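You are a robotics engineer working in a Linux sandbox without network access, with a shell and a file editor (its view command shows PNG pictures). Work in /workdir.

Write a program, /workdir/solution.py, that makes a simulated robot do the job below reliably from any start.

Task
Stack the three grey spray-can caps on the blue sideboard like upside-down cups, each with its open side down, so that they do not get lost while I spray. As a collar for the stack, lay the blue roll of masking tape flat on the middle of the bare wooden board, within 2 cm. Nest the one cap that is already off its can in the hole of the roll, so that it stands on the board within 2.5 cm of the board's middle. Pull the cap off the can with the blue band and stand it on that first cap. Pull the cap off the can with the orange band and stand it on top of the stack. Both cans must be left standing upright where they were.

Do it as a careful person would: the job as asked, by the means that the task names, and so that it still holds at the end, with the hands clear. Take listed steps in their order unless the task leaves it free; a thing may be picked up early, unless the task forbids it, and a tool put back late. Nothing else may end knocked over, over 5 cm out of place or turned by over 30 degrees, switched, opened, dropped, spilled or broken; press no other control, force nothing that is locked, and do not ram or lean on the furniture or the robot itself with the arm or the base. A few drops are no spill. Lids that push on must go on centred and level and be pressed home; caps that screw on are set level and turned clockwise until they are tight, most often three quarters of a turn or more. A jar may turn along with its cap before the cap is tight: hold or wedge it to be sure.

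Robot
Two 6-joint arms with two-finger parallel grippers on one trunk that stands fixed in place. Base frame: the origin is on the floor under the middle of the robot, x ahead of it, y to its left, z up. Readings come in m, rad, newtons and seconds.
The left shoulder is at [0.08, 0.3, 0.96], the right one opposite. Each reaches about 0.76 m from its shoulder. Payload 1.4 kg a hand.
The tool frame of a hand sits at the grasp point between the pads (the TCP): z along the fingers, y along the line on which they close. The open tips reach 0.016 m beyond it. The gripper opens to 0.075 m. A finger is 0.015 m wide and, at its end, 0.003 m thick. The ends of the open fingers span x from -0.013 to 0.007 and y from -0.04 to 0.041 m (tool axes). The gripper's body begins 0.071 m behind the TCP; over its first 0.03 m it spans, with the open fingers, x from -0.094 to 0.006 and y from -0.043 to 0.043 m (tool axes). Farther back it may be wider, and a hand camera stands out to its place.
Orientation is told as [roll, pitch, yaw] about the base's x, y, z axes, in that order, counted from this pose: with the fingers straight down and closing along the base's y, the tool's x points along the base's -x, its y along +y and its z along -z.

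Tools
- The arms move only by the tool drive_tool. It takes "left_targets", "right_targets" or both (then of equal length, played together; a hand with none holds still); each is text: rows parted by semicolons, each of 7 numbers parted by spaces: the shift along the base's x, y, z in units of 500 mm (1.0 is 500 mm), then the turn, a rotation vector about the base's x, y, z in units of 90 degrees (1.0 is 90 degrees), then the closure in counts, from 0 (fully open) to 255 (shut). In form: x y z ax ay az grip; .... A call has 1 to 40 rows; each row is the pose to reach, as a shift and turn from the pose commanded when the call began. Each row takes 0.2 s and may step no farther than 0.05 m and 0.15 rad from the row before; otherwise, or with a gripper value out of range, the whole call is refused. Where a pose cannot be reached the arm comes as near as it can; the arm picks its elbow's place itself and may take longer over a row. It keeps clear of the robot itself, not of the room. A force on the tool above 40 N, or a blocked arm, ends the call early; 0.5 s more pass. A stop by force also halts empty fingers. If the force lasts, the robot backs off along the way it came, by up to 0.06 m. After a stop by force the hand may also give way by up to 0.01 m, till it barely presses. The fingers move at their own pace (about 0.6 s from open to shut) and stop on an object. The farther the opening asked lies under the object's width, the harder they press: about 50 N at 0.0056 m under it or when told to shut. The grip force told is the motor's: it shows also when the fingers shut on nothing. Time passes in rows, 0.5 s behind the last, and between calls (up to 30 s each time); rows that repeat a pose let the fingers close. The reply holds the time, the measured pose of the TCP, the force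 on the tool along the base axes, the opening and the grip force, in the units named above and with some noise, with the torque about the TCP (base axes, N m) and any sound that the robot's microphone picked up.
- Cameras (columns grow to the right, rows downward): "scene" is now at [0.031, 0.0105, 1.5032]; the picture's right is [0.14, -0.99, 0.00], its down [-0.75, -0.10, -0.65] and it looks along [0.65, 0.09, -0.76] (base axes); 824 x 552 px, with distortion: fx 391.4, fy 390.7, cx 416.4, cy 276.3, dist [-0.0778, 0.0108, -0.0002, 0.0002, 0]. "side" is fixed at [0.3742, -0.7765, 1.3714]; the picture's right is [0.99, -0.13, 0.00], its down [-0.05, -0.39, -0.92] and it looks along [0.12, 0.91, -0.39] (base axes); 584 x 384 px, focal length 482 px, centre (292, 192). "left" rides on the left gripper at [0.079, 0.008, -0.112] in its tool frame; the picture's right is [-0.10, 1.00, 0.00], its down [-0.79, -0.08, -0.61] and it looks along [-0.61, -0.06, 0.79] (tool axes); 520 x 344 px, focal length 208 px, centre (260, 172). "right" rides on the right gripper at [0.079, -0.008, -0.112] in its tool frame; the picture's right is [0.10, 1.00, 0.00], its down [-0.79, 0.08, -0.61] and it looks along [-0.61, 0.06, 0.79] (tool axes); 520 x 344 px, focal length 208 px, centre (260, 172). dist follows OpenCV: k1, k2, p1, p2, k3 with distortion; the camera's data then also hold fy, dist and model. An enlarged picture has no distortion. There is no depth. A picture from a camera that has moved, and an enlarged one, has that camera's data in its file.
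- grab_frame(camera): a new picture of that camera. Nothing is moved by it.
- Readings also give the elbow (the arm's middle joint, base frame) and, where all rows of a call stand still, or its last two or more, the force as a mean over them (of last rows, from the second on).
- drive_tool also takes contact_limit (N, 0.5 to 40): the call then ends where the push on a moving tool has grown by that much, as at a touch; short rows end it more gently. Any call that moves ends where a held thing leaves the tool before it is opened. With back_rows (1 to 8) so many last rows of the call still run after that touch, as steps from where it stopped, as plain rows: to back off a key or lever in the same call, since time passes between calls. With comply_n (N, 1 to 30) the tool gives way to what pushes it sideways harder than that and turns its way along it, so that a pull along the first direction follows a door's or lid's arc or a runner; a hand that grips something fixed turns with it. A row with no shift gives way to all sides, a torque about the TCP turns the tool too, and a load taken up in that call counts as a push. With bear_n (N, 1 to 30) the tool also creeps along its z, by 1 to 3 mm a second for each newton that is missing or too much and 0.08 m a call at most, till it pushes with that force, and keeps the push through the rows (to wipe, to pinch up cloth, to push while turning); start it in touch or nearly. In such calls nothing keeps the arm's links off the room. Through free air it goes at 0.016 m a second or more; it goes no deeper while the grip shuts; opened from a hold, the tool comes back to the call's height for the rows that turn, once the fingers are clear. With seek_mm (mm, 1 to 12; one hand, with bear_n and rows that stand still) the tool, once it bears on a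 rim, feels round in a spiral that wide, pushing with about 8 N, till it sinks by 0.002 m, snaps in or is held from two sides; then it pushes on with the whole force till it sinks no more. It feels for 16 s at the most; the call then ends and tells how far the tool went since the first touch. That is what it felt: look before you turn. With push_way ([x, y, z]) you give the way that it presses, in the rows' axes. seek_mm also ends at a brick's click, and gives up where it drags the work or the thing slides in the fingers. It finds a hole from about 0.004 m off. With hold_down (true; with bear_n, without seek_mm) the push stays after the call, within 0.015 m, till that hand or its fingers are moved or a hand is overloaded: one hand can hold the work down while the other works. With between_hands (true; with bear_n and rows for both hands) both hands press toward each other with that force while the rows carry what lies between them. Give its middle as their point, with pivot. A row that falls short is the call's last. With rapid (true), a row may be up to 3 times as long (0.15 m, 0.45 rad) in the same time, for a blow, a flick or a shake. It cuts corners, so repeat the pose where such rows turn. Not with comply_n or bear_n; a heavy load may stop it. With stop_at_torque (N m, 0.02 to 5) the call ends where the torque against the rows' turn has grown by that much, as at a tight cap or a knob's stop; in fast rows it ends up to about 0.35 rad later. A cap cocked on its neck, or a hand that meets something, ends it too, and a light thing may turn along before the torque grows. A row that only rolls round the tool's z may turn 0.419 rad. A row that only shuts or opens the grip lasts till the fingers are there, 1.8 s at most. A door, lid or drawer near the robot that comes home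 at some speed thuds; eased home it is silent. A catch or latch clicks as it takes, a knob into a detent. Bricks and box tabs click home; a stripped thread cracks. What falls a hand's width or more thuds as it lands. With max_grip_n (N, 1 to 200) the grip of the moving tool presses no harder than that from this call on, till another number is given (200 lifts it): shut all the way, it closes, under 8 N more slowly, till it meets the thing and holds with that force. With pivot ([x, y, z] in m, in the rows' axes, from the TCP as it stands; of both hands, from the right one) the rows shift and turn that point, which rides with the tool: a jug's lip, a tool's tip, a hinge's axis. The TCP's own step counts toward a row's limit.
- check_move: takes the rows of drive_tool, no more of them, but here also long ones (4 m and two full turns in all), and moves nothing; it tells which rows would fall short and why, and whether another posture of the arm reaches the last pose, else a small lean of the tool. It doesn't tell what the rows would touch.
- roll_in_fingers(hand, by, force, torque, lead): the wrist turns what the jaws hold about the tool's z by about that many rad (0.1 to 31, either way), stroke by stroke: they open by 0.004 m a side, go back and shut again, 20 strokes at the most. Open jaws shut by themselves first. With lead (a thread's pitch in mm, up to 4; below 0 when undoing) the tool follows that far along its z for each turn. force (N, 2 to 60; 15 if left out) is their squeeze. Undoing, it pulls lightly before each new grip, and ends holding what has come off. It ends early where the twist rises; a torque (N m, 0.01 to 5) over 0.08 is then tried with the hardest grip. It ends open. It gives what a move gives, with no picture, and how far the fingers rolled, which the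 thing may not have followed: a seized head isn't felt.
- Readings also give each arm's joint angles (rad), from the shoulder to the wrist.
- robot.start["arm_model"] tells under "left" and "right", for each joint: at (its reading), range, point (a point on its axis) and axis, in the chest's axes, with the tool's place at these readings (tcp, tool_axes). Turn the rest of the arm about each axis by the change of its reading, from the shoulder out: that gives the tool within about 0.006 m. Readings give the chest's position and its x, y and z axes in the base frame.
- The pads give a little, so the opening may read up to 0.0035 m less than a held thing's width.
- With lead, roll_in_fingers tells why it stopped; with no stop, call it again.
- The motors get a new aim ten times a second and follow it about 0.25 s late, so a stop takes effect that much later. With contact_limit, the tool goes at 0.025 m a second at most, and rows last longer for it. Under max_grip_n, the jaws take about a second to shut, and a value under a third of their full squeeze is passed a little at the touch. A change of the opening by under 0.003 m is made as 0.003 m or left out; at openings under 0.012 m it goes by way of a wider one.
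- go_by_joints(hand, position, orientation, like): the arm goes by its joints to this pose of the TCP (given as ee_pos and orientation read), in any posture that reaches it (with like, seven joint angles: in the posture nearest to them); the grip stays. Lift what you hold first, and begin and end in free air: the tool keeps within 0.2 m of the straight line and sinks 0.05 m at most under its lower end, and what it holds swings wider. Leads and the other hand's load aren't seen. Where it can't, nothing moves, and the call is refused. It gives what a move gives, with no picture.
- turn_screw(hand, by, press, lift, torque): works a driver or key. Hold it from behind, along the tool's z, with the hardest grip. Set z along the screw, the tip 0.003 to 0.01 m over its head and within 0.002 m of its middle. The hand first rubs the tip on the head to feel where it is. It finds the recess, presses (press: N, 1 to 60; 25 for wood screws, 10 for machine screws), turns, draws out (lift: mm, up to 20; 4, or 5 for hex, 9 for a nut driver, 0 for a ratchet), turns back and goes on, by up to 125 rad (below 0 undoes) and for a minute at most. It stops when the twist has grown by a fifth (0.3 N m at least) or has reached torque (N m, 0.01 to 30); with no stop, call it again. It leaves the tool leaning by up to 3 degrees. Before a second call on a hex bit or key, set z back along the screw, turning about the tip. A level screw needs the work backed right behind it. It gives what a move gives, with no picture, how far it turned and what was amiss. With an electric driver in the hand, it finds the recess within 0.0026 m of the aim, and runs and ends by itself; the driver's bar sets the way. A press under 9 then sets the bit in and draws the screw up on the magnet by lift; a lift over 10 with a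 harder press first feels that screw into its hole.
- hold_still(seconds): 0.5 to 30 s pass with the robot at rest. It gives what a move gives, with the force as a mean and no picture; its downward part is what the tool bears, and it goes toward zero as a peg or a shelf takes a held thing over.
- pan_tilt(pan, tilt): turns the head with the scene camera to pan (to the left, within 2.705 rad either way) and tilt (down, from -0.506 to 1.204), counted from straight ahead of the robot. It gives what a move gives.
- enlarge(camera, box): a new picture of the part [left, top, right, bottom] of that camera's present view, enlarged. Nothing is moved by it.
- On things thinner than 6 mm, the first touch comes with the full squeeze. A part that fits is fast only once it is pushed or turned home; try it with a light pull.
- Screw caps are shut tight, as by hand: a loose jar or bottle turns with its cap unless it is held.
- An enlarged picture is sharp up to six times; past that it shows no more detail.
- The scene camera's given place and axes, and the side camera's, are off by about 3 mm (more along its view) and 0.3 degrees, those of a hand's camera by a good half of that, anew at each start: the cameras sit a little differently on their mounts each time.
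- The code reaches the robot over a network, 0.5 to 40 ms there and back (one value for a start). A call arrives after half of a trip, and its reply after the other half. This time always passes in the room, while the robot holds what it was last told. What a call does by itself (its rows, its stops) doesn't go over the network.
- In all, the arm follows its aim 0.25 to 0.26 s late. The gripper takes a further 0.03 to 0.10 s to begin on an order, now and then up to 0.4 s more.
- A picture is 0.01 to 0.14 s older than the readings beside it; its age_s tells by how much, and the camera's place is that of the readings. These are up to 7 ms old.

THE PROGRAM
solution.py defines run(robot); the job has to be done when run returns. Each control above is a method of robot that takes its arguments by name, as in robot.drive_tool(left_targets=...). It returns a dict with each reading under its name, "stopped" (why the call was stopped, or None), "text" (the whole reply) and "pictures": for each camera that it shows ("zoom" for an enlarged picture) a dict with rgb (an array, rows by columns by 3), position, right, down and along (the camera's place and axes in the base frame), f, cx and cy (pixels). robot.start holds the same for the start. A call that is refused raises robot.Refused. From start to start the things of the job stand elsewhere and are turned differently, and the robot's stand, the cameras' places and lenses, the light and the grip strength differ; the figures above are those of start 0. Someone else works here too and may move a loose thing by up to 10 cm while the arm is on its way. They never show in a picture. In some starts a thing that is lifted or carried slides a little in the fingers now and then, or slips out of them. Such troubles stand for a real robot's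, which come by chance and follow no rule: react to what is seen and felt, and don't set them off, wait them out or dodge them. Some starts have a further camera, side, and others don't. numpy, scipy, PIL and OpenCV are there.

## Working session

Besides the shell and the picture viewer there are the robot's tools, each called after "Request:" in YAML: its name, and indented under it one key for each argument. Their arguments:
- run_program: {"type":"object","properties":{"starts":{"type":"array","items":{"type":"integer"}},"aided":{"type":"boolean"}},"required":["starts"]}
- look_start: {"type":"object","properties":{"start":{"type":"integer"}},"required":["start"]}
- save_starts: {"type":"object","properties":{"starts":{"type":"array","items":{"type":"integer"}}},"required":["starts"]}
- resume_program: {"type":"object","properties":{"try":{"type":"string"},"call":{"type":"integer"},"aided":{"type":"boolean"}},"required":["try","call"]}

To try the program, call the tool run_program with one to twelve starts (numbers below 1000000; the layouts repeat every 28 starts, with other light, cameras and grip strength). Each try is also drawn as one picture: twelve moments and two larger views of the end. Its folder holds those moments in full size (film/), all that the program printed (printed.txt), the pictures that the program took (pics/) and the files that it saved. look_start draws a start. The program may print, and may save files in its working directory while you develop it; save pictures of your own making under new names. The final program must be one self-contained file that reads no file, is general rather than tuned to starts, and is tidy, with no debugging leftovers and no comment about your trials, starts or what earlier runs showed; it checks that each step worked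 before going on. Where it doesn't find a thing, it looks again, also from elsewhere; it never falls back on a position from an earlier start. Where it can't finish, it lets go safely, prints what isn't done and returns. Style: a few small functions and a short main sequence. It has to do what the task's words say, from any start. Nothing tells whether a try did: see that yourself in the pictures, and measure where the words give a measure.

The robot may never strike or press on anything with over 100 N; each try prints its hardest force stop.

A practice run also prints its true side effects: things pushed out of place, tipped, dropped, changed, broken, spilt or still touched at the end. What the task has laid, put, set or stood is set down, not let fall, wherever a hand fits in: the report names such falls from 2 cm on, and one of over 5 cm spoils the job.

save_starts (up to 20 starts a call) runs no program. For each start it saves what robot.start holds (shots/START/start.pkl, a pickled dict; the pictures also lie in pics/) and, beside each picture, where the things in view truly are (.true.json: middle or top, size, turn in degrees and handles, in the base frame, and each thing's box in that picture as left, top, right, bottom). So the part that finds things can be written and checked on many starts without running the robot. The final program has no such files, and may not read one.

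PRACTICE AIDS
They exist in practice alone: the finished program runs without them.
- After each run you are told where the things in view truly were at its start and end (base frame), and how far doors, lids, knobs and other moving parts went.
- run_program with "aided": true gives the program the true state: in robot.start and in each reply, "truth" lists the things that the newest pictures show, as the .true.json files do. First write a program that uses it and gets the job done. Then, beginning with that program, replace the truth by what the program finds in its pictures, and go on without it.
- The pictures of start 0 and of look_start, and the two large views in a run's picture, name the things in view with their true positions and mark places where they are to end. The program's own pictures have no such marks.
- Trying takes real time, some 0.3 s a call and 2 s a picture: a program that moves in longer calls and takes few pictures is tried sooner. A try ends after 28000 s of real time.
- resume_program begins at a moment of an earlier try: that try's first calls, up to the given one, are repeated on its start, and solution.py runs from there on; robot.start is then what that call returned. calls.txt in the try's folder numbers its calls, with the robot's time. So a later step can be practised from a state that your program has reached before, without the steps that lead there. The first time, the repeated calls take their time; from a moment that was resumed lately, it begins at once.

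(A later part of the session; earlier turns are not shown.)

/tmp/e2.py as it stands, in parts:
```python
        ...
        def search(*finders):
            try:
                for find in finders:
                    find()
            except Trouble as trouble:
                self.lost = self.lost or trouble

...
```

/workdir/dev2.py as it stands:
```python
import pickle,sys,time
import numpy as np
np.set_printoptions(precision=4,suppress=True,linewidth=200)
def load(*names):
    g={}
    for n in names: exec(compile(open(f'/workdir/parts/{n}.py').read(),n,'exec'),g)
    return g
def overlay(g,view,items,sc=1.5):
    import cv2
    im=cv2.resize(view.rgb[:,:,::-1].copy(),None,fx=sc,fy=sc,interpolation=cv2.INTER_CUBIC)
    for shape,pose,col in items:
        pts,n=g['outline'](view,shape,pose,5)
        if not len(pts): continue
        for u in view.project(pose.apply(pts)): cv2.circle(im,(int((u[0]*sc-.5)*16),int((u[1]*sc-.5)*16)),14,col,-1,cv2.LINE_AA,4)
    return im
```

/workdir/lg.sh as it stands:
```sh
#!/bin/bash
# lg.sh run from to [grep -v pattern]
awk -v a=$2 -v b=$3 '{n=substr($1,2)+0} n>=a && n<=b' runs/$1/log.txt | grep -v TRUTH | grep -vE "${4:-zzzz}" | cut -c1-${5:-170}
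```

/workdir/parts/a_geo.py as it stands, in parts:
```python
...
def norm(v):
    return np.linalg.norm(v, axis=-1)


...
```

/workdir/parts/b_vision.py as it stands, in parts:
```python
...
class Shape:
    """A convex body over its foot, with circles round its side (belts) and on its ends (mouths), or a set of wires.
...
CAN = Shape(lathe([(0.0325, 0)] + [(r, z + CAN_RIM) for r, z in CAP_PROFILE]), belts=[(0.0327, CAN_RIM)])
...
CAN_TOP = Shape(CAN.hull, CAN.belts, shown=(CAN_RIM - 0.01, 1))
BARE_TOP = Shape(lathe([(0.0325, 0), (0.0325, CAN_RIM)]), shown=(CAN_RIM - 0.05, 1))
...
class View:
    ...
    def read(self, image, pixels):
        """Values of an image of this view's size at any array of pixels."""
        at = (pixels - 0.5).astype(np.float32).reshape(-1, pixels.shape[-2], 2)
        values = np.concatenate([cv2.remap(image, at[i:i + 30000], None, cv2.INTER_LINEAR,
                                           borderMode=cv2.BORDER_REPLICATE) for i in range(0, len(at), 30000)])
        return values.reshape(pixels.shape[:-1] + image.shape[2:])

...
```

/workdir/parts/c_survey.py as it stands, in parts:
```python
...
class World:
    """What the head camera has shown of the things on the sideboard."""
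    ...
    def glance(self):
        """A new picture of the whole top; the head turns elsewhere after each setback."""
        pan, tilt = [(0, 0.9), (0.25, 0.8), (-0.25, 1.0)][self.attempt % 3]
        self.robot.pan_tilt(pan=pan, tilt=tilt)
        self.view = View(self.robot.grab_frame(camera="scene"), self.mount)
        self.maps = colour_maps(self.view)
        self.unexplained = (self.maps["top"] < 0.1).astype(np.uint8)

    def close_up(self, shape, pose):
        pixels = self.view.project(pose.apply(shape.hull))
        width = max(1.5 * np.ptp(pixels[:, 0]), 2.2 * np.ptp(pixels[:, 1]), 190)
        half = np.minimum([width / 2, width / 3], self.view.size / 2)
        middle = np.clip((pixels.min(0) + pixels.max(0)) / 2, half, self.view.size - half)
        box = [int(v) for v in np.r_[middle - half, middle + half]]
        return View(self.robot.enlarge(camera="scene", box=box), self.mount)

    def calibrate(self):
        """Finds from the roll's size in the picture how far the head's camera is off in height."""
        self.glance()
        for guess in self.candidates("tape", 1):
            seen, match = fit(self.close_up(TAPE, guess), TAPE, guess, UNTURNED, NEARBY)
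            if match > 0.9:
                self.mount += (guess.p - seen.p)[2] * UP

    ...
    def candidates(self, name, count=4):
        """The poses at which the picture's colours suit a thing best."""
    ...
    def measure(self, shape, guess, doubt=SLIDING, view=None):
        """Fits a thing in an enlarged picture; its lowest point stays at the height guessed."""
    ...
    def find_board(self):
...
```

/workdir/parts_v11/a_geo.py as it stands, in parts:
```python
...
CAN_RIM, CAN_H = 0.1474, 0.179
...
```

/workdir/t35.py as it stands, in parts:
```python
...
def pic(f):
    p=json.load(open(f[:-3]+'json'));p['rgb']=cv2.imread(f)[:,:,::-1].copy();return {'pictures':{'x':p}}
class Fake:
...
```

View /tmp/ends.png

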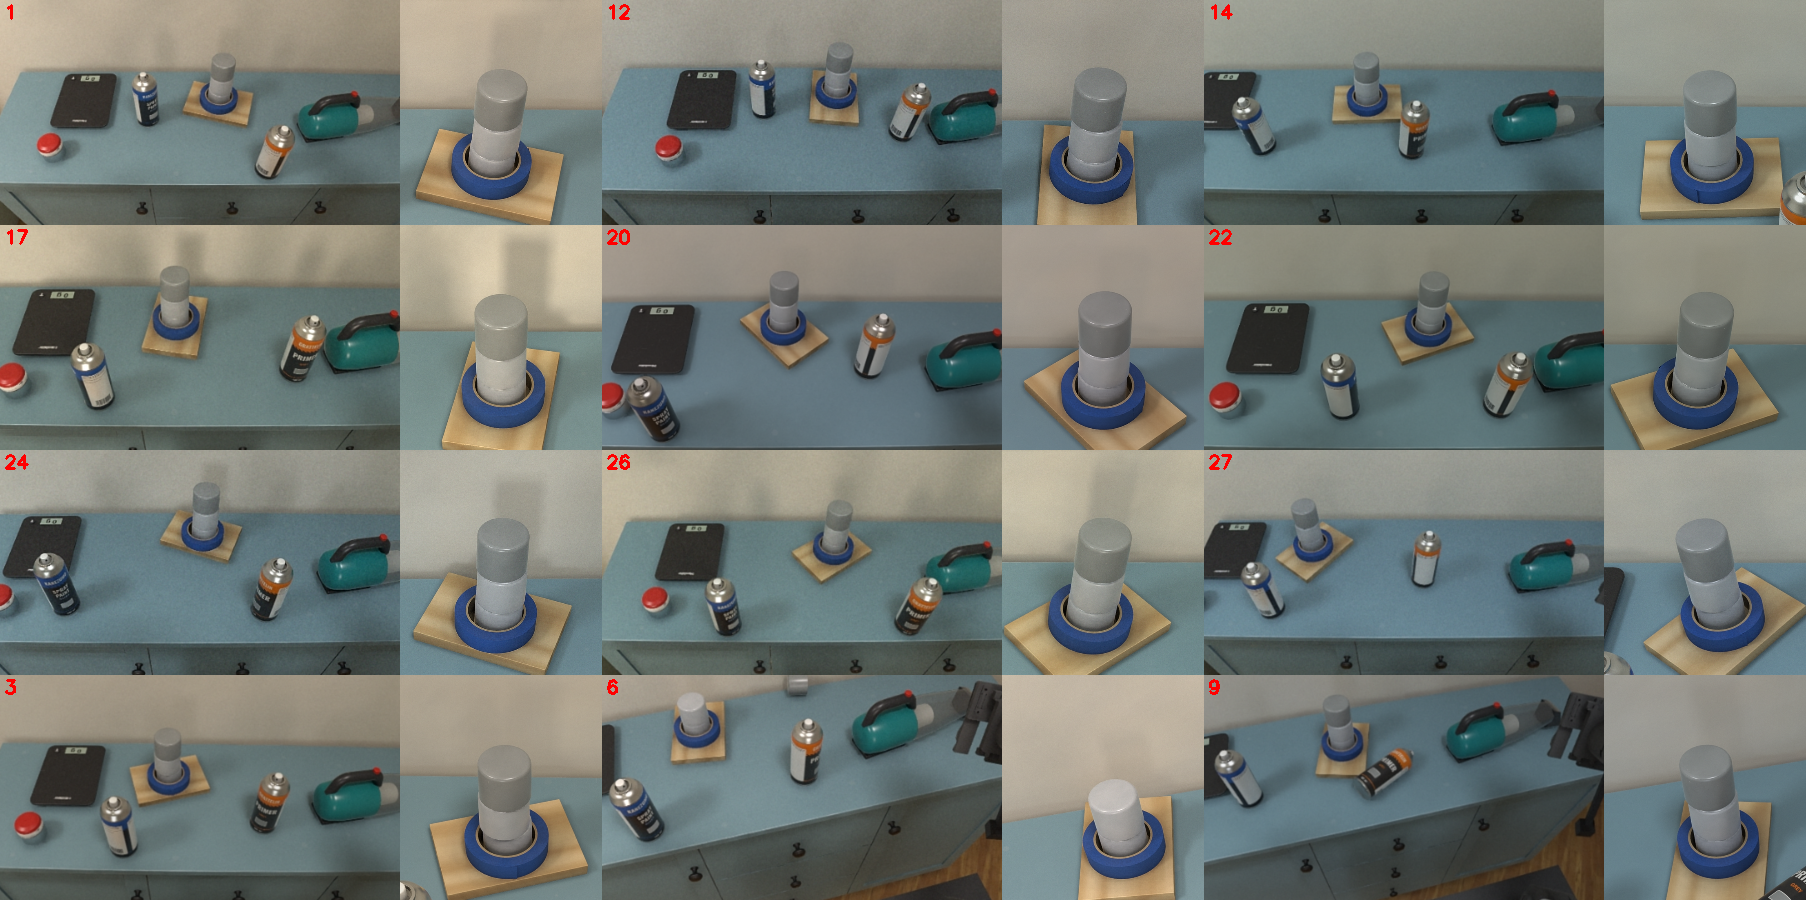

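```bash
cd /workdir && for d in runs/074_*; do echo "== $d"; grep -E "> (lift_off|uncap|tip_over|move_can|stack_loose_cap|look_behind)|Thrown|Setback|SOUND" $d/log.txt | grep -v "lost what it held" | grep -v pop | awk '{$2="";printf "%s |", substr($0,1,48)}'; echo; done; echo; echo 9; ./lg.sh 074_start9 725 765 "fit (BOARD|TAPE|CAP_TOP|CAP scene|TIP)" 200
```

```text
== runs/074_start1
#93  > stack_loose_cap |#155  > uncap blue |#249  Thrown on the dome 351.0 0.67 |#270  > lift_off |#331  > move_can blue |#383  > stack_loose_cap |#434  > uncap orange |#508  Thrown on the dome 182.0 0.67 |#533  > lift_off |#598  > stack_loose_cap |#662  > move_can orange |
== runs/074_start12
#94  > stack_loose_cap |#151  > uncap blue |#186  Setback: the can has slid in the fingers. |#193  SOUND heard: snap |#202  > uncap blue |#267  Thrown on the dome 178.0 0.56 |#287  > uncap blue |#347  Thrown on the dome 61.0 0.43 |#367  > uncap blue |#438  Thrown on the dome 201.0 0.53 |#458  > uncap blue |#602  > uncap orange |#731  > stack_loose_cap |
== runs/074_start14
#88  > stack_loose_cap |#166  > uncap blue |#240  Setback: the cap does not come off. |#256  > uncap blue |#320  Thrown on the dome 95.0 0.75 |#341  > lift_off |#395  > move_can blue |#397  Setback: the left hand does not see the th |#407  > move_can blue |#409  Setback: the left hand does not see the th |#419  > move_can blue |#463  > stack_loose_cap |#525  > uncap orange |#590  Thrown on the dome 352.0 0.36 |#612  > uncap orange |#684  Thrown on the dome 52.0 0.47 |#706  > lift_off |#765  > move_can orange |#815  > stack_loose_cap |
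== runs/074_start17
#89  > stack_loose_cap |#140  > uncap blue |#173  Setback: the can has slid in the fingers. |#186  > uncap blue |#254  Thrown on the dome 193.0 0.86 |#275  > lift_off |#321  > move_can blue |#372  > stack_loose_cap |#428  > uncap orange |#491  Thrown on the dome 182.0 0.84 |#518  > lift_off |#566  > move_can orange |#613  > stack_loose_cap |
== runs/074_start20
#90  > stack_loose_cap |#141  > uncap blue |#217  Thrown on the dome 135.0 0.66 |#238  > lift_off |#285  > move_can blue |#315  Setback: stopped in row 8 (right hand): th |#327  > move_can blue |#373  > stack_loose_cap |#423  > uncap orange |#481  Thrown on the dome 40.0 0.37 |#501  > uncap orange |#581  Thrown on the dome 247.0 0.88 |#603  > lift_off |#655  > move_can orange |#707  > stack_loose_cap |
== runs/074_start22
#84  > stack_loose_cap |#133  > uncap blue |#185  Thrown on the dome 240.0 0.76 |#206  > lift_off |#261  > move_can blue |#305  > stack_loose_cap |#362  > uncap orange |#438  Thrown on the dome 258.0 0.91 |#460  > lift_off |#521  > move_can orange |#569  > stack_loose_cap |
== runs/074_start24
#102  > stack_loose_cap |#160  > uncap blue |#232  Thrown on the dome 60.0 0.93 |#253  > lift_off |#316  > move_can blue |#348  Setback: stopped in row 1 (left hand): the |#360  > move_can blue |#391  Setback: stopped in row 2 (left hand): the |#406  > move_can blue |#462  > stack_loose_cap |#521  > uncap orange |#584  Thrown on the dome 295.0 0.88 |#609  > lift_off |#676  > stack_loose_cap |#736  > move_can orange |
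== runs/074_start26
#90  > stack_loose_cap |#149  > uncap blue |#212  Thrown on the dome 320.0 0.67 |#233  > lift_off |#286  > move_can blue |#337  > stack_loose_cap |#393  > uncap orange |#455  Thrown on the dome 210.0 0.46 |#480  > lift_off |#534  > move_can orange |#583  > stack_loose_cap |
== runs/074_start27
#86  > stack_loose_cap |#160  > uncap blue |#236  Thrown on the dome 194.0 0.86 |#257  > lift_off |#314  > move_can blue |#363  > stack_loose_cap |#436  > uncap orange |#512  Thrown on the dome 68.0 0.31 |#532  > uncap orange |#600  Thrown on the dome 347.0 0.64 |#624  > lift_off |#690  > stack_loose_cap |#765  > move_can orange |
== runs/074_start3
#95  > stack_loose_cap |#159  > uncap blue |#222  Thrown on the dome 95.0 0.59 |#246  > lift_off |#307  > stack_loose_cap |#370  > move_can blue |#420  > uncap orange |#483  Thrown on the dome 95.0 0.44 |#503  > uncap orange |#571  Thrown on the dome 286.0 0.35 |#593  > lift_off |#648  > move_can orange |#699  > stack_loose_cap |
== runs/074_start6
#86  > stack_loose_cap |#156  > uncap blue |#223  Thrown on the dome 347.0 0.47 |#246  > uncap blue |#306  Thrown on the dome 65.0 0.87 |#327  > lift_off |#376  > stack_loose_cap |#417  > move_can blue |#470  > uncap orange |#543  Thrown on the dome 97.0 0.38 |#566  > uncap orange |#598  Setback: the can has slid in the fingers. |#614  > uncap orange |#634  Setback: the can has slid in the fingers. |#656  > uncap orange |#669  Setback: the right arm did not get there. |#698  > move_can orange |#701  SOUND heard: thud |#719  Setback: stopped in row 23 (right hand): t |#732  > move_can orange |#786  > tip_over |#786  Setback: there is no clear way for the rig |#796  > tip_over |#796  Setback: there is no clear way for the rig |#806  > tip_over |#806  Setback: there is no clear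 way for the rig |#817  > tip_over |#817  Setback: there is no clear way for the rig |#827  > tip_over |#827  Setback: there is no clear way for the rig |#837  > tip_over |#837  Setback: there is no clear way for the rig |#847  > tip_over |#847  Setback: there is no clear way for the rig |#857  > tip_over |#857  Setback: there is no clear way for the rig |#868  > tip_over |#868  Setback: there is no clear way for the rig |
== runs/074_start9
#88  > stack_loose_cap |#149  > uncap blue |#236  Thrown on the dome 18.0 0.36 |#260  > uncap blue |#354  Thrown on the dome 156.0 0.46 |#379  > lift_off |#424  > move_can blue |#478  > stack_loose_cap |#556  > uncap orange |#621  Thrown on the dome 167.0 0.89 |#645  > lift_off |#702  > stack_loose_cap |#742  > move_can orange |#761  Setback: stopped in row 14 (right hand): t |#772  Setback: the can with the orange band was  |#780  Setback: the can with the orange band was  |#787  Setback: the can with the orange band was  |#795  Setback: the can with the orange band was  |#803  Setback: the can with the orange band was  |#810  Setback: the can with the orange band was  |#818  Setback: the can with the orange band was  |#826  Setback: the can with the orange band was  |

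9
#725 854s   fit held hand [ 0.629  -0.0526  0.9413] d [ 0.8  0.5 -3.7] tilt 1.8 q 0.89
#726 854s   fit pile hand [ 0.6269 -0.0546  0.8726] d [-0.9  0.2  3.4] tilt 0.0 q 0.94
#726 854s > hover right
#727 855s     T ('lid', [0.631, -0.053, 0.958], 1)
#727 855s   settle r [ 0.629 -0.054  0.982] yt [23. 54.] calls 1 miss [-0.2 -0.1  0.5] lead [  2.  -1. -16.] slack 25
#728 855s   fit held hand [ 0.6273 -0.0553  0.933 ] d [-0.6 -0.5  0. ] tilt 0.7 q 0.93
#729 855s   fit pile hand [ 0.6282 -0.0561  0.8694] d [ 0.3 -1.3  0.2] tilt 0.0 q 0.94
#730 856s     T ('lid', [0.629, -0.054, 0.952], 1)
#731 856s     T ('lid', [0.63, -0.054, 0.95], 1)
#732 857s     T ('lid', [0.63, -0.056, 0.895], 0) ('lid', [0.633, -0.053, 0.947], 1)
#732 857s   down r calls 3 miss [1.7 0.2 1.7] lead [  3.  -2. -16.] F [7.2, 3.2, 2.3]
#732 857s SEATED [1.3 0.2 1.7] 0.5
#732 857s > let_go right
#733 858s     T ('lid', [0.633, -0.053, 0.947], 0)
#733 858s   grip r (0.075,) -> 0.0745 0.0
#734 862s > park left
#734 862s > park right
#734 862s   route r [ 0.3  -0.42  1.08] [-27.  60.] n 23 cost 0.0 0.0 0.0 cpu 1.1
#741 869s   fit CAN_BODY scene [0.453  0.0106 0.8006] d [13.   0.6  0.6] tilt 0.0 q 0.79
#742 869s   fit CAN_BODY scene [0.5352 0.2074 0.7999] d [ 5.2  2.4 -0.1] tilt 0.0 q 0.96
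#742 869s SURVEY board [ 0.6264 -0.0551] tape [ 0.6297 -0.0538  0.818 ] stack [array([ 0.6314, -0.0526,  0.818 ]), array([ 0.6314, -0.0526,  0.8692]), array([ 0.6314, -0.0526,  0.9204])] loose [] {'or
#742 869s > move_can orange
#742 869s > shut_on right
#742 869s   route r [ 0.414 -0.053  0.93 ] [58. 82.] n 27 cost 0.0 0.0 0.0 cpu 1.3
#744 879s   fit BARE_TOP hand [0.4448 0.0162 0.7966] d [-8.6  5.7 -3.4] tilt 0.0 q 0.92
#744 879s   corr r [ -3. -10.  -1.] [-0. -0.  0.]
#747 882s   settle r [ 0.432 -0.023  0.915] yt [58. 82.] calls 3 miss [0.9 0.5 0.2] lead [  5.  -2. -10.] slack 45
#748 882s   fit BARE_TOP hand [0.4559 0.0067 0.8004] d [ 2.5 -3.9  0.4] tilt 0.0 q 0.93
#751 884s   settle r [ 0.432 -0.023  0.915] yt [58. 82.] calls 3 miss [-1.1  0.5 -0.6] lead [ 1.  0. -5.] slack 46
#752 884s   fit BARE_TOP hand [0.4519 0.0121 0.8005] d [-1.4  1.5  0.5] tilt 0.0 q 0.92
#752 884s   settle r [ 0.432 -0.023  0.915] yt [58. 82.] calls 0 miss [ 0.3 -1.  -1.1] lead [ 1.  0. -5.] slack 46
#753 884s   fit BARE_TOP hand [0.4535 0.0102 0.7996] d [ 0.2 -0.4 -0.4] tilt 0.0 q 0.94
#755 887s   settle r [0.453 0.011 0.91 ] yt [58. 82.] calls 2 miss [-0.8 -0.5  0.2] lead [  2.   3. -12.] slack 49
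#756 888s     T ('spray ', [0.444, 0.01, 0.889], 0)
#756 888s   grip r (0.058, 200) -> 0.065 50.4
#756 888s > carry_can right orange
#757 888s     T ('spray ', [0.44, 0.007, 0.891], 3)
#758 889s     T ('spray ', [0.438, 0.007, 0.891], 4)
#759 890s     T ('spray ', [0.44, 0.009, 0.901], 3)
#760 891s     T ('spray ', [0.442, 0.011, 0.908], 1)
#760 891s   route r [ 0.446 -0.227  0.936] [-24.  82.] n 20 cost 0.2 0.2 0.0 cpu 0.9
#761 896s     T ('spray ', [0.51, -0.151, 0.833], 90, -152.0)
#761 896s STOP stopped in row 14 (right hand): the held thing left the tool; the commanded pose is now the measured one
#761 896s Setback: stopped in row 14 (right hand): the held thing left the tool; the commanded pose is now the measured one.
#761 896s > let_go right
#762 896s   grip r (0.075,) -> 0.075 0.1
#763 899s > park left
#763 899s > park right
#763 899s   route r [ 0.3  -0.42  1.08] [-27.  60.] n 21 cost 0.1 0.1 0.0 cpu 0.9
```

```bash
cd /workdir && python3 - <<'EOF'
import glob,re,collections
tot=collections.Counter();ev=[]
for f in sorted(glob.glob('runs/*/log.txt')):
    run=f.split('/')[1]
    if int(run[:3])<45: continue
    L=open(f).read().split('\n');cur=None;bare=None
    for i,l in enumerate(L):
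        if 'fit BARE_TOP' in l or '> pull_apart' in l: bare=True
        if 'fit CAN_TOP' in l: bare=False
        if '> carry_can' in l: cur=(i,l.split()[0],bare);tot[bare]+=1;routed=False;continue
        if cur:
            if ' route ' in l: routed=True
            if re.search(r'  down [lr]',l): 
                if 'slid' in L[i+1]: ev.append((run,cur[1],cur[2],'after carry','slid'))
                cur=None
            elif 'Setback' in l:
                tilt=max([int(m) for x in L[cur[0]:i+40] for m in re.findall(r"\('spray ', \[[^\]]*\], (\d+)",x)] or [0])
                ev.append((run,cur[1],cur[2],'routed' if routed else 'lift',l.split('Setback: ')[1][:50],tilt));cur=None
print(tot)
for e in ev: print(e)
EOF
```

```text
Counter({False: 122, True: 98})
('060_start12', '#197', False, 'routed', 'the left arm did not get there.', 4)
('060_start17', '#275', True, 'after carry', 'slid')
('060_start21', '#254', False, 'after carry', 'slid')
('060_start21', '#569', True, 'after carry', 'slid')
('063_start6', '#540', False, 'lift', 'there is no clear way for the left arm.', 3)
('063_start6', '#582', False, 'lift', 'there is no clear way for the left arm.', 4)
('063_start6', '#619', False, 'lift', 'there is no clear way for the left arm.', 4)
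('063_start6', '#667', False, 'lift', 'there is no clear way for the left arm.', 5)
('063_start6', '#707', False, 'lift', 'there is no clear way for the left arm.', 4)
('063_start6', '#751', False, 'lift', 'there is no clear way for the left arm.', 4)
('063_start6', '#792', False, 'lift', 'there is no clear way for the left arm.', 4)
('063_start6', '#833', False, 'lift', 'there is no clear way for the left arm.', 3)
('063_start6', '#880', False, 'lift', 'there is no clear way for the left arm.', 4)
('074_start12', '#167', False, 'after carry', 'slid')
('074_start17', '#155', False, 'after carry', 'slid')
('074_start20', '#310', True, 'routed', 'stopped in row 8 (right hand): the held thing left', 3)
('074_start24', '#343', True, 'lift', 'stopped in row 1 (left hand): the held thing left ', 4)
('074_start24', '#387', True, 'lift', 'stopped in row 2 (left hand): the arm was blocked;', 4)
('074_start6', '#585', False, 'after carry', 'slid')
('074_start6', '#630', False, 'lift', 'the can has slid in the fingers.', 4)
('074_start6', '#663', False, 'routed', 'the right arm did not get there.', 4)
('074_start6', '#714', True, 'routed', 'stopped in row 23 (right hand): the held thing lef', 4)
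('074_start9', '#756', True, 'routed', 'stopped in row 14 (right hand): the held thing lef', 90)
```

```bash
cd /workdir && echo 6; ./lg.sh 074_start6 555 722 "fit (BOARD|TAPE|CAP_TOP|TIP)|settle|corr|CAN_TOP|BARE_TOP|> park|> shut|> plan" 170 | head -170
```

```text
6
#555 721s     T ('spray ', [0.516, -0.008, 0.89], 2)
#555 721s   down r calls 6 miss [-0.2 -0.2 13.3] lead [ 0. -2. -5.] F [0.3, 0.4, -0.5]
#555 721s > let_go right
#556 722s     T ('spray ', [0.52, -0.01, 0.889], 0) ('lid', [0.519, -0.01, 0.974], 0)
#556 722s   grip r (0.075,) -> 0.0749 0.3
#557 725s     T ('spray ', [0.52, -0.012, 0.889], 0) ('lid', [0.519, -0.012, 0.974], 0)
#557 725s   route l [0.3  0.42 1.08] [27. 60.] n 33 cost 2.7 2.7 0.0 cpu 1.7
#558 734s   route r [ 0.3  -0.42  1.08] [-27.  60.] n 28 cost 0.5 0.5 0.0 cpu 1.5
#565 743s   fit CAN_BODY scene [ 0.5336 -0.011   0.7998] d [13.6 -1.  -0.2] tilt 0.0 q 0.87
#565 743s   fit CAP scene [ 0.5204 -0.0102  0.9481] d [-13.1   0.7   0.7] tilt 0.0 q 0.88
#566 743s   fit CAN_BODY scene [0.4482 0.1749 0.7982] d [ 3.2 -0.1 -1.8] tilt 0.0 q 0.96
#566 743s   fit CAP scene [0.4438 0.1732 0.9472] d [-3.3 -1.2 -0.2] tilt 0.0 q 0.28
#566 743s SURVEY board [0.6933 0.0324] tape [0.6856 0.0343 0.818 ] stack [array([0.6844, 0.0325, 0.818 ]), array([0.6844, 0.0325, 0.8692])] loose [] {'orange': (array([ 0
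#566 743s > uncap orange
#566 743s   route r [ 0.457 -0.05   0.93 ] [32. 82.] n 23 cost 0.0 0.1 0.1 cpu 1.4
#585 776s     T ('lid', [0.519, -0.013, 0.974], 0)
#585 776s   grip r (0.058, 200) -> 0.0648 58.7
#585 776s > carry_can right orange
#586 776s     T ('spray ', [0.516, -0.015, 0.891], 2) ('lid', [0.519, -0.013, 0.975], 2)
#587 778s     T ('spray ', [0.512, -0.017, 0.89], 1) ('lid', [0.513, -0.017, 0.974], 1)
#587 778s   route r [0.505 0.001 0.937] [80. 82.] n 11 cost 0.0 0.0 0.0 cpu 1.5
#588 784s     T ('spray ', [0.497, -0.011, 0.891], 4) ('lid', [0.502, -0.013, 0.976], 4)
#589 785s     T ('spray ', [0.499, -0.011, 0.891], 2) ('lid', [0.502, -0.012, 0.975], 2)
#590 786s     T ('spray ', [0.502, -0.01, 0.89], 1) ('lid', [0.503, -0.011, 0.975], 1)
#591 787s     T ('spray ', [0.504, -0.012, 0.89], 1) ('lid', [0.505, -0.014, 0.975], 1)
#595 790s     T ('lid', [0.504, -0.013, 0.975], 1)
#596 790s     T ('lid', [0.504, -0.013, 0.974], 1)
#597 791s     T ('spray ', [0.503, -0.011, 0.89], 1) ('lid', [0.503, -0.012, 0.974], 1)
#598 792s     T ('spray ', [0.503, -0.012, 0.89], 1)
#598 792s   down r calls 10 miss [-0.6  1.6 21.7] lead [ 3. -1. -0.] F [-0.3, 0.3, 0.0]
#598 792s Setback: the can has slid in the fingers.
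#598 792s > stand_can right
#601 794s     T ('spray ', [0.503, -0.011, 0.889], 0) ('lid', [0.503, -0.012, 0.974], 0)
#602 795s     T ('lid', [0.503, -0.011, 0.974], 0)
#603 796s     T ('spray ', [0.502, -0.011, 0.89], 1) ('lid', [0.502, -0.011, 0.974], 1)
#604 796s     T ('spray ', [0.503, -0.011, 0.89], 0) ('lid', [0.502, -0.011, 0.974], 0)
#604 796s   down r calls 6 miss [-0.2  0.3 20.9] lead [ 3. -2. -3.] F [-1.4, 0.3, 0.2]
#604 796s > let_go right
#605 798s     T ('spray ', [0.504, -0.011, 0.889], 0) ('lid', [0.504, -0.01, 0.974], 0)
#605 798s   grip r (0.075,) -> 0.0746 0.0
#606 800s   route r [ 0.3  -0.42  1.08] [-27.  60.] n 29 cost 0.4 0.4 0.0 cpu 0.9
#613 809s   fit CAN_BODY scene [ 0.5103 -0.0098  0.7988] d [ 5.3  0.2 -1.2] tilt 0.0 q 0.90
#613 809s   fit CAP scene [ 0.5068 -0.0097  0.9472] d [-2.6  0.1 -0.2] tilt 0.0 q 0.73
#614 809s   fit CAN_BODY scene [0.4492 0.1735 0.798 ] d [ 4.2  3.5 -2. ] tilt 0.0 q 0.93
#614 809s   fit CAP scene [0.444  0.1714 0.9476] d [-3.9 -1.5  0.2] tilt 0.0 q 0.30
#614 809s SURVEY board [0.6945 0.0304] tape [0.6868 0.0323 0.818 ] stack [array([0.6856, 0.0308, 0.818 ]), array([0.6856, 0.0308, 0.8692])] loose [] {'orange': (array([ 0
#614 809s > uncap orange
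#614 809s   route r [ 0.467 -0.073  0.93 ] [58. 82.] n 26 cost 0.0 0.1 0.0 cpu 1.4
#627 837s     T ('spray ', [0.504, -0.01, 0.889], 0)
#630 840s     T ('spray ', [0.506, -0.011, 0.889], 0) ('lid', [0.507, -0.011, 0.974], 0)
#630 840s   grip r (0.058, 200) -> 0.065 59.1
#630 840s > carry_can right orange
#631 841s     T ('spray ', [0.503, -0.013, 0.89], 2) ('lid', [0.506, -0.012, 0.975], 2)
#632 842s     T ('spray ', [0.501, -0.014, 0.891], 4) ('lid', [0.506, -0.011, 0.976], 4)
#633 843s     T ('spray ', [0.502, -0.013, 0.894], 4) ('lid', [0.507, -0.011, 0.979], 4)
#634 844s     T ('spray ', [0.507, -0.011, 0.889], 0) ('lid', [0.508, -0.011, 0.992], 4)
#634 844s Setback: the can has slid in the fingers.
#634 844s > stand_can right
#636 846s     T ('lid', [0.508, -0.011, 0.994], 4)
#637 846s     T ('lid', [0.508, -0.011, 0.993], 4)
#638 847s     T ('lid', [0.507, -0.012, 0.987], 4)
#639 848s     T ('lid', [0.507, -0.012, 0.983], 3)
#640 848s     T ('lid', [0.508, -0.011, 0.981], 3)
#641 849s     T ('lid', [0.509, -0.011, 0.981], 4)
#645 852s     T ('lid', [0.508, -0.011, 0.981], 5)
#646 853s   down r calls 12 miss [ 0.2  0.1 46.2] lead [ 0. -0. -3.] F [-3.5, -1.7, -0.5]
#646 853s > let_go right
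#647 854s     T ('lid', [0.506, -0.011, 0.974], 0)
#647 854s   grip r (0.075,) -> 0.0749 0.0
#648 857s   route r [ 0.3  -0.42  1.08] [-27.  60.] n 25 cost 0.2 0.2 0.0 cpu 1.2
#655 865s   fit CAN_BODY scene [ 0.5132 -0.0096  0.7987] d [ 3.2  0.4 -1.3] tilt 0.0 q 0.91
#655 865s   fit CAP scene [ 0.5079 -0.0098  0.9483] d [-4.3 -0.3  0.9] tilt 0.0 q 0.88
#656 865s   fit CAN_BODY scene [0.4488 0.1742 0.7982] d [ 3.8  4.2 -1.8] tilt 0.0 q 0.93
#656 865s   fit CAP scene [0.4442 0.1723 0.9472] d [-3.3 -1.5 -0.2] tilt 0.0 q 0.29
#656 865s SURVEY board [0.6941 0.0315] tape [0.6864 0.0334 0.818 ] stack [array([0.6852, 0.0317, 0.818 ]), array([0.6852, 0.0317, 0.8692])] loose [] {'orange': (array([ 0
#656 865s > uncap orange
#656 865s   route r [ 0.434 -0.02   0.93 ] [ 8. 82.] n 23 cost 0.0 0.1 0.0 cpu 1.2
#663 887s   grip r (0.058, 200) -> 0.0648 59.3
#663 887s > carry_can right orange
#664 888s     T ('spray ', [0.503, -0.014, 0.891], 3) ('lid', [0.506, -0.012, 0.975], 3)
#665 889s     T ('spray ', [0.502, -0.015, 0.891], 4)
#666 890s     T ('spray ', [0.502, -0.015, 0.892], 4)
#667 891s     T ('spray ', [0.507, -0.01, 0.906], 1) ('lid', [0.508, -0.009, 0.991], 1)
#667 891s   route r [0.505 0.001 0.937] [80. 82.] n 15 cost 0.2 0.2 0.0 cpu 2.2
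#668 900s     T ('spray ', [0.51, 0.003, 0.889], 0) ('lid', [0.5, 0.004, 0.991], 5)
#669 900s Setback: the right arm did not get there.
#669 900s > stand_can right
#671 902s     T ('lid', [0.5, 0.004, 0.99], 4)
#672 902s     T ('lid', [0.5, 0.004, 0.989], 4)
#673 903s     T ('lid', [0.501, 0.003, 0.987], 4)
#674 904s     T ('lid', [0.502, 0.003, 0.986], 4)
#675 905s     T ('lid', [0.502, 0.002, 0.986], 4)
#676 905s     T ('lid', [0.502, 0.002, 0.984], 4)
#677 906s     T ('spray ', [0.509, 0.003, 0.889], 0) ('lid', [0.503, 0.002, 0.984], 4)
#678 907s     T ('lid', [0.503, 0.002, 0.983], 4)
#679 908s     T ('spray ', [0.508, 0.003, 0.89], 1) ('lid', [0.503, 0.001, 0.982], 5)
#680 908s     T ('spray ', [0.506, 0.003, 0.89], 2) ('lid', [0.503, 0.0, 0.979], 4)
#681 909s     T ('spray ', [0.505, 0.003, 0.89], 1) ('lid', [0.503, 0.0, 0.978], 4)
#682 910s     T ('spray ', [0.504, 0.003, 0.89], 1) ('lid', [0.503, 0.0, 0.977], 4)
#682 910s   down r calls 13 miss [ 0.  -0.6 62.1] lead [-18.   2. -35.] F [1.3, -0.4, 4.6]
#682 910s > let_go right
#683 911s     T ('spray ', [0.502, 0.003, 0.89], 2) ('lid', [0.5, 0.004, 0.975], 1)
#683 911s   grip r (0.075,) -> 0.075 0.0
#684 914s     T ('spray ', [0.505, 0.003, 0.889], 0) ('lid', [0.485, -0.074, 1.003], 14)
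#684 914s   route r [ 0.3  -0.42  1.08] [-27.  60.] n 30 cost 0.4 0.4 0.0 cpu 1.6
#685 922s     T ('lid', [0.301, -0.411, 1.088], 21)
#688 924s     T ('lid', [0.301, -0.411, 1.089], 21)
#691 924s   fit CAN_BODY scene [0.5105 0.0049 0.7987] d [ 5.5 -0.1 -1.3] tilt 0.0 q 0.90
#691 924s   fit CAP scene [0.5057 0.005  0.9473] d [-3.9 -0.  -0.1] tilt 0.0 q 0.36
#692 924s   fit CAN_BODY scene [0.4483 0.1749 0.7982] d [ 3.3 -0.1 -1.8] tilt 0.0 q 0.94
#692 924s   fit CAP scene [0.4438 0.1732 0.9474] d [-3.4 -1.3 -0. ] tilt 0.0 q 0.29
#693 924s   fit CAP scene [0.4422 0.1738 0.953 ] d [-4.9  2.6 -0.2] tilt 5.9 q 0.32
#693 924s   fit CAP scene [0.4413 0.1737 0.9527] d [-8.9  0.3 -0.4] tilt 13.7 q 0.30
#693 924s   fit CAP scene [0.4426 0.1713 0.9526] d [-6.5 -5.8 -0.5] tilt 15.3 q 0.33
#693 924s   fit CAP scene [0.4427 0.1711 0.9531] d [-2.5 -6.1 -0.1] tilt 5.6 q 0.33
#693 924s   fit CAP scene [0.4435 0.1725 0.953 ] d [-0.5 -1.  -0.1] tilt 1.5 q 0.33
#693 924s   fit CAP scene [0.438  0.1712 0.9509] d [-9.2  4.7 -0.6] tilt 4.6 q 0.28
#693 924s   fit CAP scene [0.4516 0.167  0.9512] d [-0.2 -1.1 -0.3] tilt 7.7 q 0.26
#693 924s   fit CAP scene [0.4555 0.1666 0.9526] d [ 0.8 -5.5  1.1] tilt 6.9 q 0.26
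#693 924s   fit CAP scene [0.4558 0.1684 0.9511] d [ 1.1 -8.5 -0.4] tilt 1.2 q 0.15
#693 924s   fit CAP scene [0.438  0.1627 0.9497] d [-13.8 -18.2  -1.8] tilt 7.4 q 0.19
#693 924s   fit CAP scene [0.446  0.1691 0.9494] d [ -1.2 -13.3  -2.1] tilt 18.1 q 0.22
#693 924s   fit CAP scene [0.4474 0.1744 0.951 ] d [ 4.9 -6.5 -0.5] tilt 15.3 q 0.19
#693 924s   fit CAP scene [0.4322 0.1693 0.9516] d [-7.4 -7.7  0.1] tilt 3.6 q 0.25
#693 924s   fit CAP scene [0.4245 0.1666 0.9517] d [-15.1  -5.4   0.2] tilt 2.3 q 0.40
#693 924s   fit CAP scene [0.4393 0.1705 0.9512] d [-3.1  2.4 -0.3] tilt 4.4 q 0.28
#693 924s   fit CAP scene [0.425  0.1667 0.951 ] d [-14.   -5.5  -0.2] tilt 0.1 q 0.39
#694 924s   fit CAP scene [0.5042 0.0062 0.953 ] d [-5.4  4.5 -0.2] tilt 8.9 q 0.36
#694 924s   fit CAP scene [0.5041 0.005  0.9524] d [-8.6  1.1 -0.8] tilt 17.5 q 0.39
#694 924s   fit CAP scene [0.5351 0.0128 0.9536] d [23.5  5.2  0.5] tilt 12.1 q 0.33
#694 924s   fit CAP scene [0.506  0.0045 0.9536] d [-1.7 -3.1  0.4] tilt 6.4 q 0.34
#694 924s   fit CAP scene [0.5051 0.005  0.9527] d [-1.4  1.  -0.5] tilt 3.3 q 0.39
#694 924s   fit CAP scene [0.4888 0.0066 0.9513] d [-20.8   9.6  -0.2] tilt 2.2 q 0.34
#694 924s   fit CAP scene [0.5276 0.0178 0.951 ] d [13.3 19.3 -0.5] tilt 3.3 q 0.21
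#694 924s   fit CAP scene [0.5245 0.0154 0.9512] d [ 7.4 12.9 -0.2] tilt 2.6 q 0.29
#694 924s   fit CAP scene [0.543  0.0281 0.9522] d [25.8 20.6  0.7] tilt 1.7 q 0.28
#694 924s   fit CAP scene [0.5386 0.0085 0.9518] d [24.3 -2.9  0.3] tilt 1.4 q 0.29
#694 924s   fit CAP scene [0.4857 0.0039 0.9508] d [-23.9  -9.   -0.6] tilt 5.8 q 0.32
#694 924s   fit CAP scene [0.4878 0.0056 0.9511] d [-17.2  -5.7  -0.4] tilt 2.1 q 0.32
#694 924s   fit CAP scene [0.4982 0.0059 0.9516] d [-3.9 -1.5  0.1] tilt 3.4 q 0.32
#694 924s   fit CAP scene [0.5098 0.0067 0.9519] d [7.7 4.1 0.4] tilt 2.1 q 0.35
#694 924s   fit CAP scene [0.4975 0.0054 0.9515] d [-7.5  6.8 -0. ] tilt 0.4 q 0.29
#694 924s   fit CAP scene [0.5041 0.005  0.9531] d [-3.7  0.2 -0.3] tilt 1.5 q 0.37
#695 924s   fit CAP scene [ 0.6103 -0.5516  0.8003] d [20.3 -1.6  0.3] tilt 0.0 q 0.25
#696 924s   fit CAP scene [ 0.3036 -0.4387  0.8   ] d [ 8.6  1.3 -0. ] tilt 0.0 q 0.09
#697 924s     T ('lid', [0.301, -0.411, 1.09], 21)
#697 924s   fit CAP scene [ 0.6113 -0.5535  0.7998] d [-18.7  -8.5  -0.2] tilt 0.0 q 0.23
#698 924s   fit CAP scene [0.3177 0.0382 0.8   ] d [ 17.7 -16.8   0. ] tilt 0.0 q 0.23
#698 924s LOST [] True
#698 924s > move_can orange
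#698 924s   route r [ 0.448 -0.037  0.93 ] [34. 82.] n 24 cost 0.0 0.1 0.1 cpu 1.5
#699 960s     T ('lid', [0.443, -0.045, 0.948], 18)
#701 962s     T ('lid', [0.557, -0.177, 0.833], 90, 162.0)
#701 962s SOUND heard: thud
#702 963s     T ('lid', [0.675, -0.215, 0.833], 90, -18.0)
#703 963s     T ('lid', [0.678, -0.216, 0.833], 90, -18.0)
#704 964s     T ('lid', [0.78, -0.251, 0.833], 90, 166.0)
#705 965s     T ('lid', [0.782, -0.252, 0.833], 90, 169.0)
#714 971s   grip r (0.058, 200) -> 0.0622 47.6
#714 971s > carry_can right orange
#715 972s     T ('spray ', [0.502, 0.001, 0.89], 2)
#716 973s     T ('spray ', [0.499, -0.001, 0.891], 4)
#717 974s     T ('spray ', [0.499, 0.0, 0.891], 4)
#718 975s     T ('spray ', [0.505, 0.004, 0.905], 1)
#718 975s   route r [ 0.496 -0.199  0.936] [-22.  82.] n 15 cost 0.2 0.2 0.0 cpu 1.3
#719 981s     T ('spray ', [0.509, -0.144, 0.889], 0)
#719 981s STOP stopped in row 23 (right hand): the held thing left the tool; the commanded pose is now the measured one
#719 981s Setback: stopped in row 23 (right hand): the held thing left the tool; the commanded pose is now the measured one.
#719 981s > let_go right
#720 982s   grip r (0.075,) -> 0.075 0.1
```

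```bash
cd /workdir && cat > t56.py <<'EOF'
"""offline: head-camera fit of the cans against the logged truth, for several models"""
from t35 import *
import re,ast
hull=CAN.hull
M={'old':Shape(hull,shown=(-1,CAN_RIM-0.004)),
   'belt':Shape(hull,CAN.belts,shown=(-1,CAN_RIM+0.001)),
   'belt145':Shape(hull,[(0.0325,0.145)],shown=(-1,0.146)),
   'belt143':Shape(hull,[(0.0325,0.143)],shown=(-1,0.144))}
def job(d):
    z=sorted(glob.glob(d+'/pics/*.png'),key=lambda f:int(f.split('/')[-1].split('_')[0]));r=Fake();w=World(r)
    L=open(d+'/log.txt').read().split('\n');truths=[]
    for i,l in enumerate(L):
        if ' SURVEY ' in l: truths.append(ast.literal_eval(L[i+1].split('TRUTH ')[1]))
        elif ' LOST ' in l: truths.append(None)
    first=True;out=[];k=-1
    for i,f in enumerate(z):
        if 'scene' not in f or '/000_' in f: continue
        r.scene=pic(f);r.zooms=[]
        for h in z[i+1:]:
            if 'zoom' not in h:break
            r.zooms.append(pic(h))
        if first: w.calibrate();first=False;continue
        k+=1
        if k>=len(truths) or truths[k] is None or 0<k<3: continue
        w.glance();w.find_board()
        for name in('orange','blue'):
            for guess in w.candidates(name,1):
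                t=min([x for x in truths[k] if x[0]=='spray '],key=lambda x:norm(np.array(x[1][:2])-guess.p[:2]))
                if norm(np.array(t[1][:2])-guess.p[:2])>0.04: continue
                capped=any(x[0]=='lid' and norm(np.array(x[1][:2])-t[1][:2])<0.03 and x[1][2]>0.96 for x in truths[k])
                view=w.close_up(CAN,guess);row=[d[5:],k,name,capped]
                for m,s in M.items():
                    c,q=w.measure(s,guess,view=view);row.append((norm(c.p[:2]-t[1][:2])*1e3,q))
                out.append(row)
    return out
if __name__=='__main__':
    with Pool(2,maxtasksperchild=1) as p: R=sum(p.map(job,sorted(sum([glob.glob('runs/%s*'%r) for r in sys.argv[1:]],[])),1),[])
    pickle.dump(R,open('/tmp/t56.pkl','wb'))
    for capped in(False,True):
        for i,m in enumerate(M):
            a=np.array([r[4+i] for r in R if r[3]==capped])
            print(capped,m,len(a),'err pct',np.percentile(a[:,0],[50,75,90,97,100]).round(1),'q',np.percentile(a[:,1],[0,3,10,50]).round(2))
EOF
time python3 t56.py 074
```

```text
False old 108 err pct [ 5.3  8.1 10.8 14.3 18.8] q [0.78 0.79 0.81 0.88]
False belt 108 err pct [ 3.3  5.3  8.   9.3 12.9] q [0.59 0.64 0.67 0.73]
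False belt145 108 err pct [ 4.4  6.   8.9  9.4 10.1] q [0.59 0.67 0.71 0.78]
False belt143 108 err pct [ 4.4  5.7  8.1  9.6 10.7] q [0.7  0.71 0.77 0.85]
True old 140 err pct [ 6.3  9.6 11.4 13.9 18.2] q [0.71 0.74 0.8  0.86]
True belt 140 err pct [ 3.9  7.1  9.3 11.  12. ] q [0.55 0.58 0.62 0.71]
True belt145 140 err pct [ 3.3  5.3  8.9 10.1 18.2] q [0.54 0.6  0.64 0.75]
True belt143 140 err pct [ 4.1  5.7  8.2 11.  11.6] q [0.6  0.67 0.72 0.87]
real	3m51.136s
user	6m55.883s
sys	0m16.011s
```

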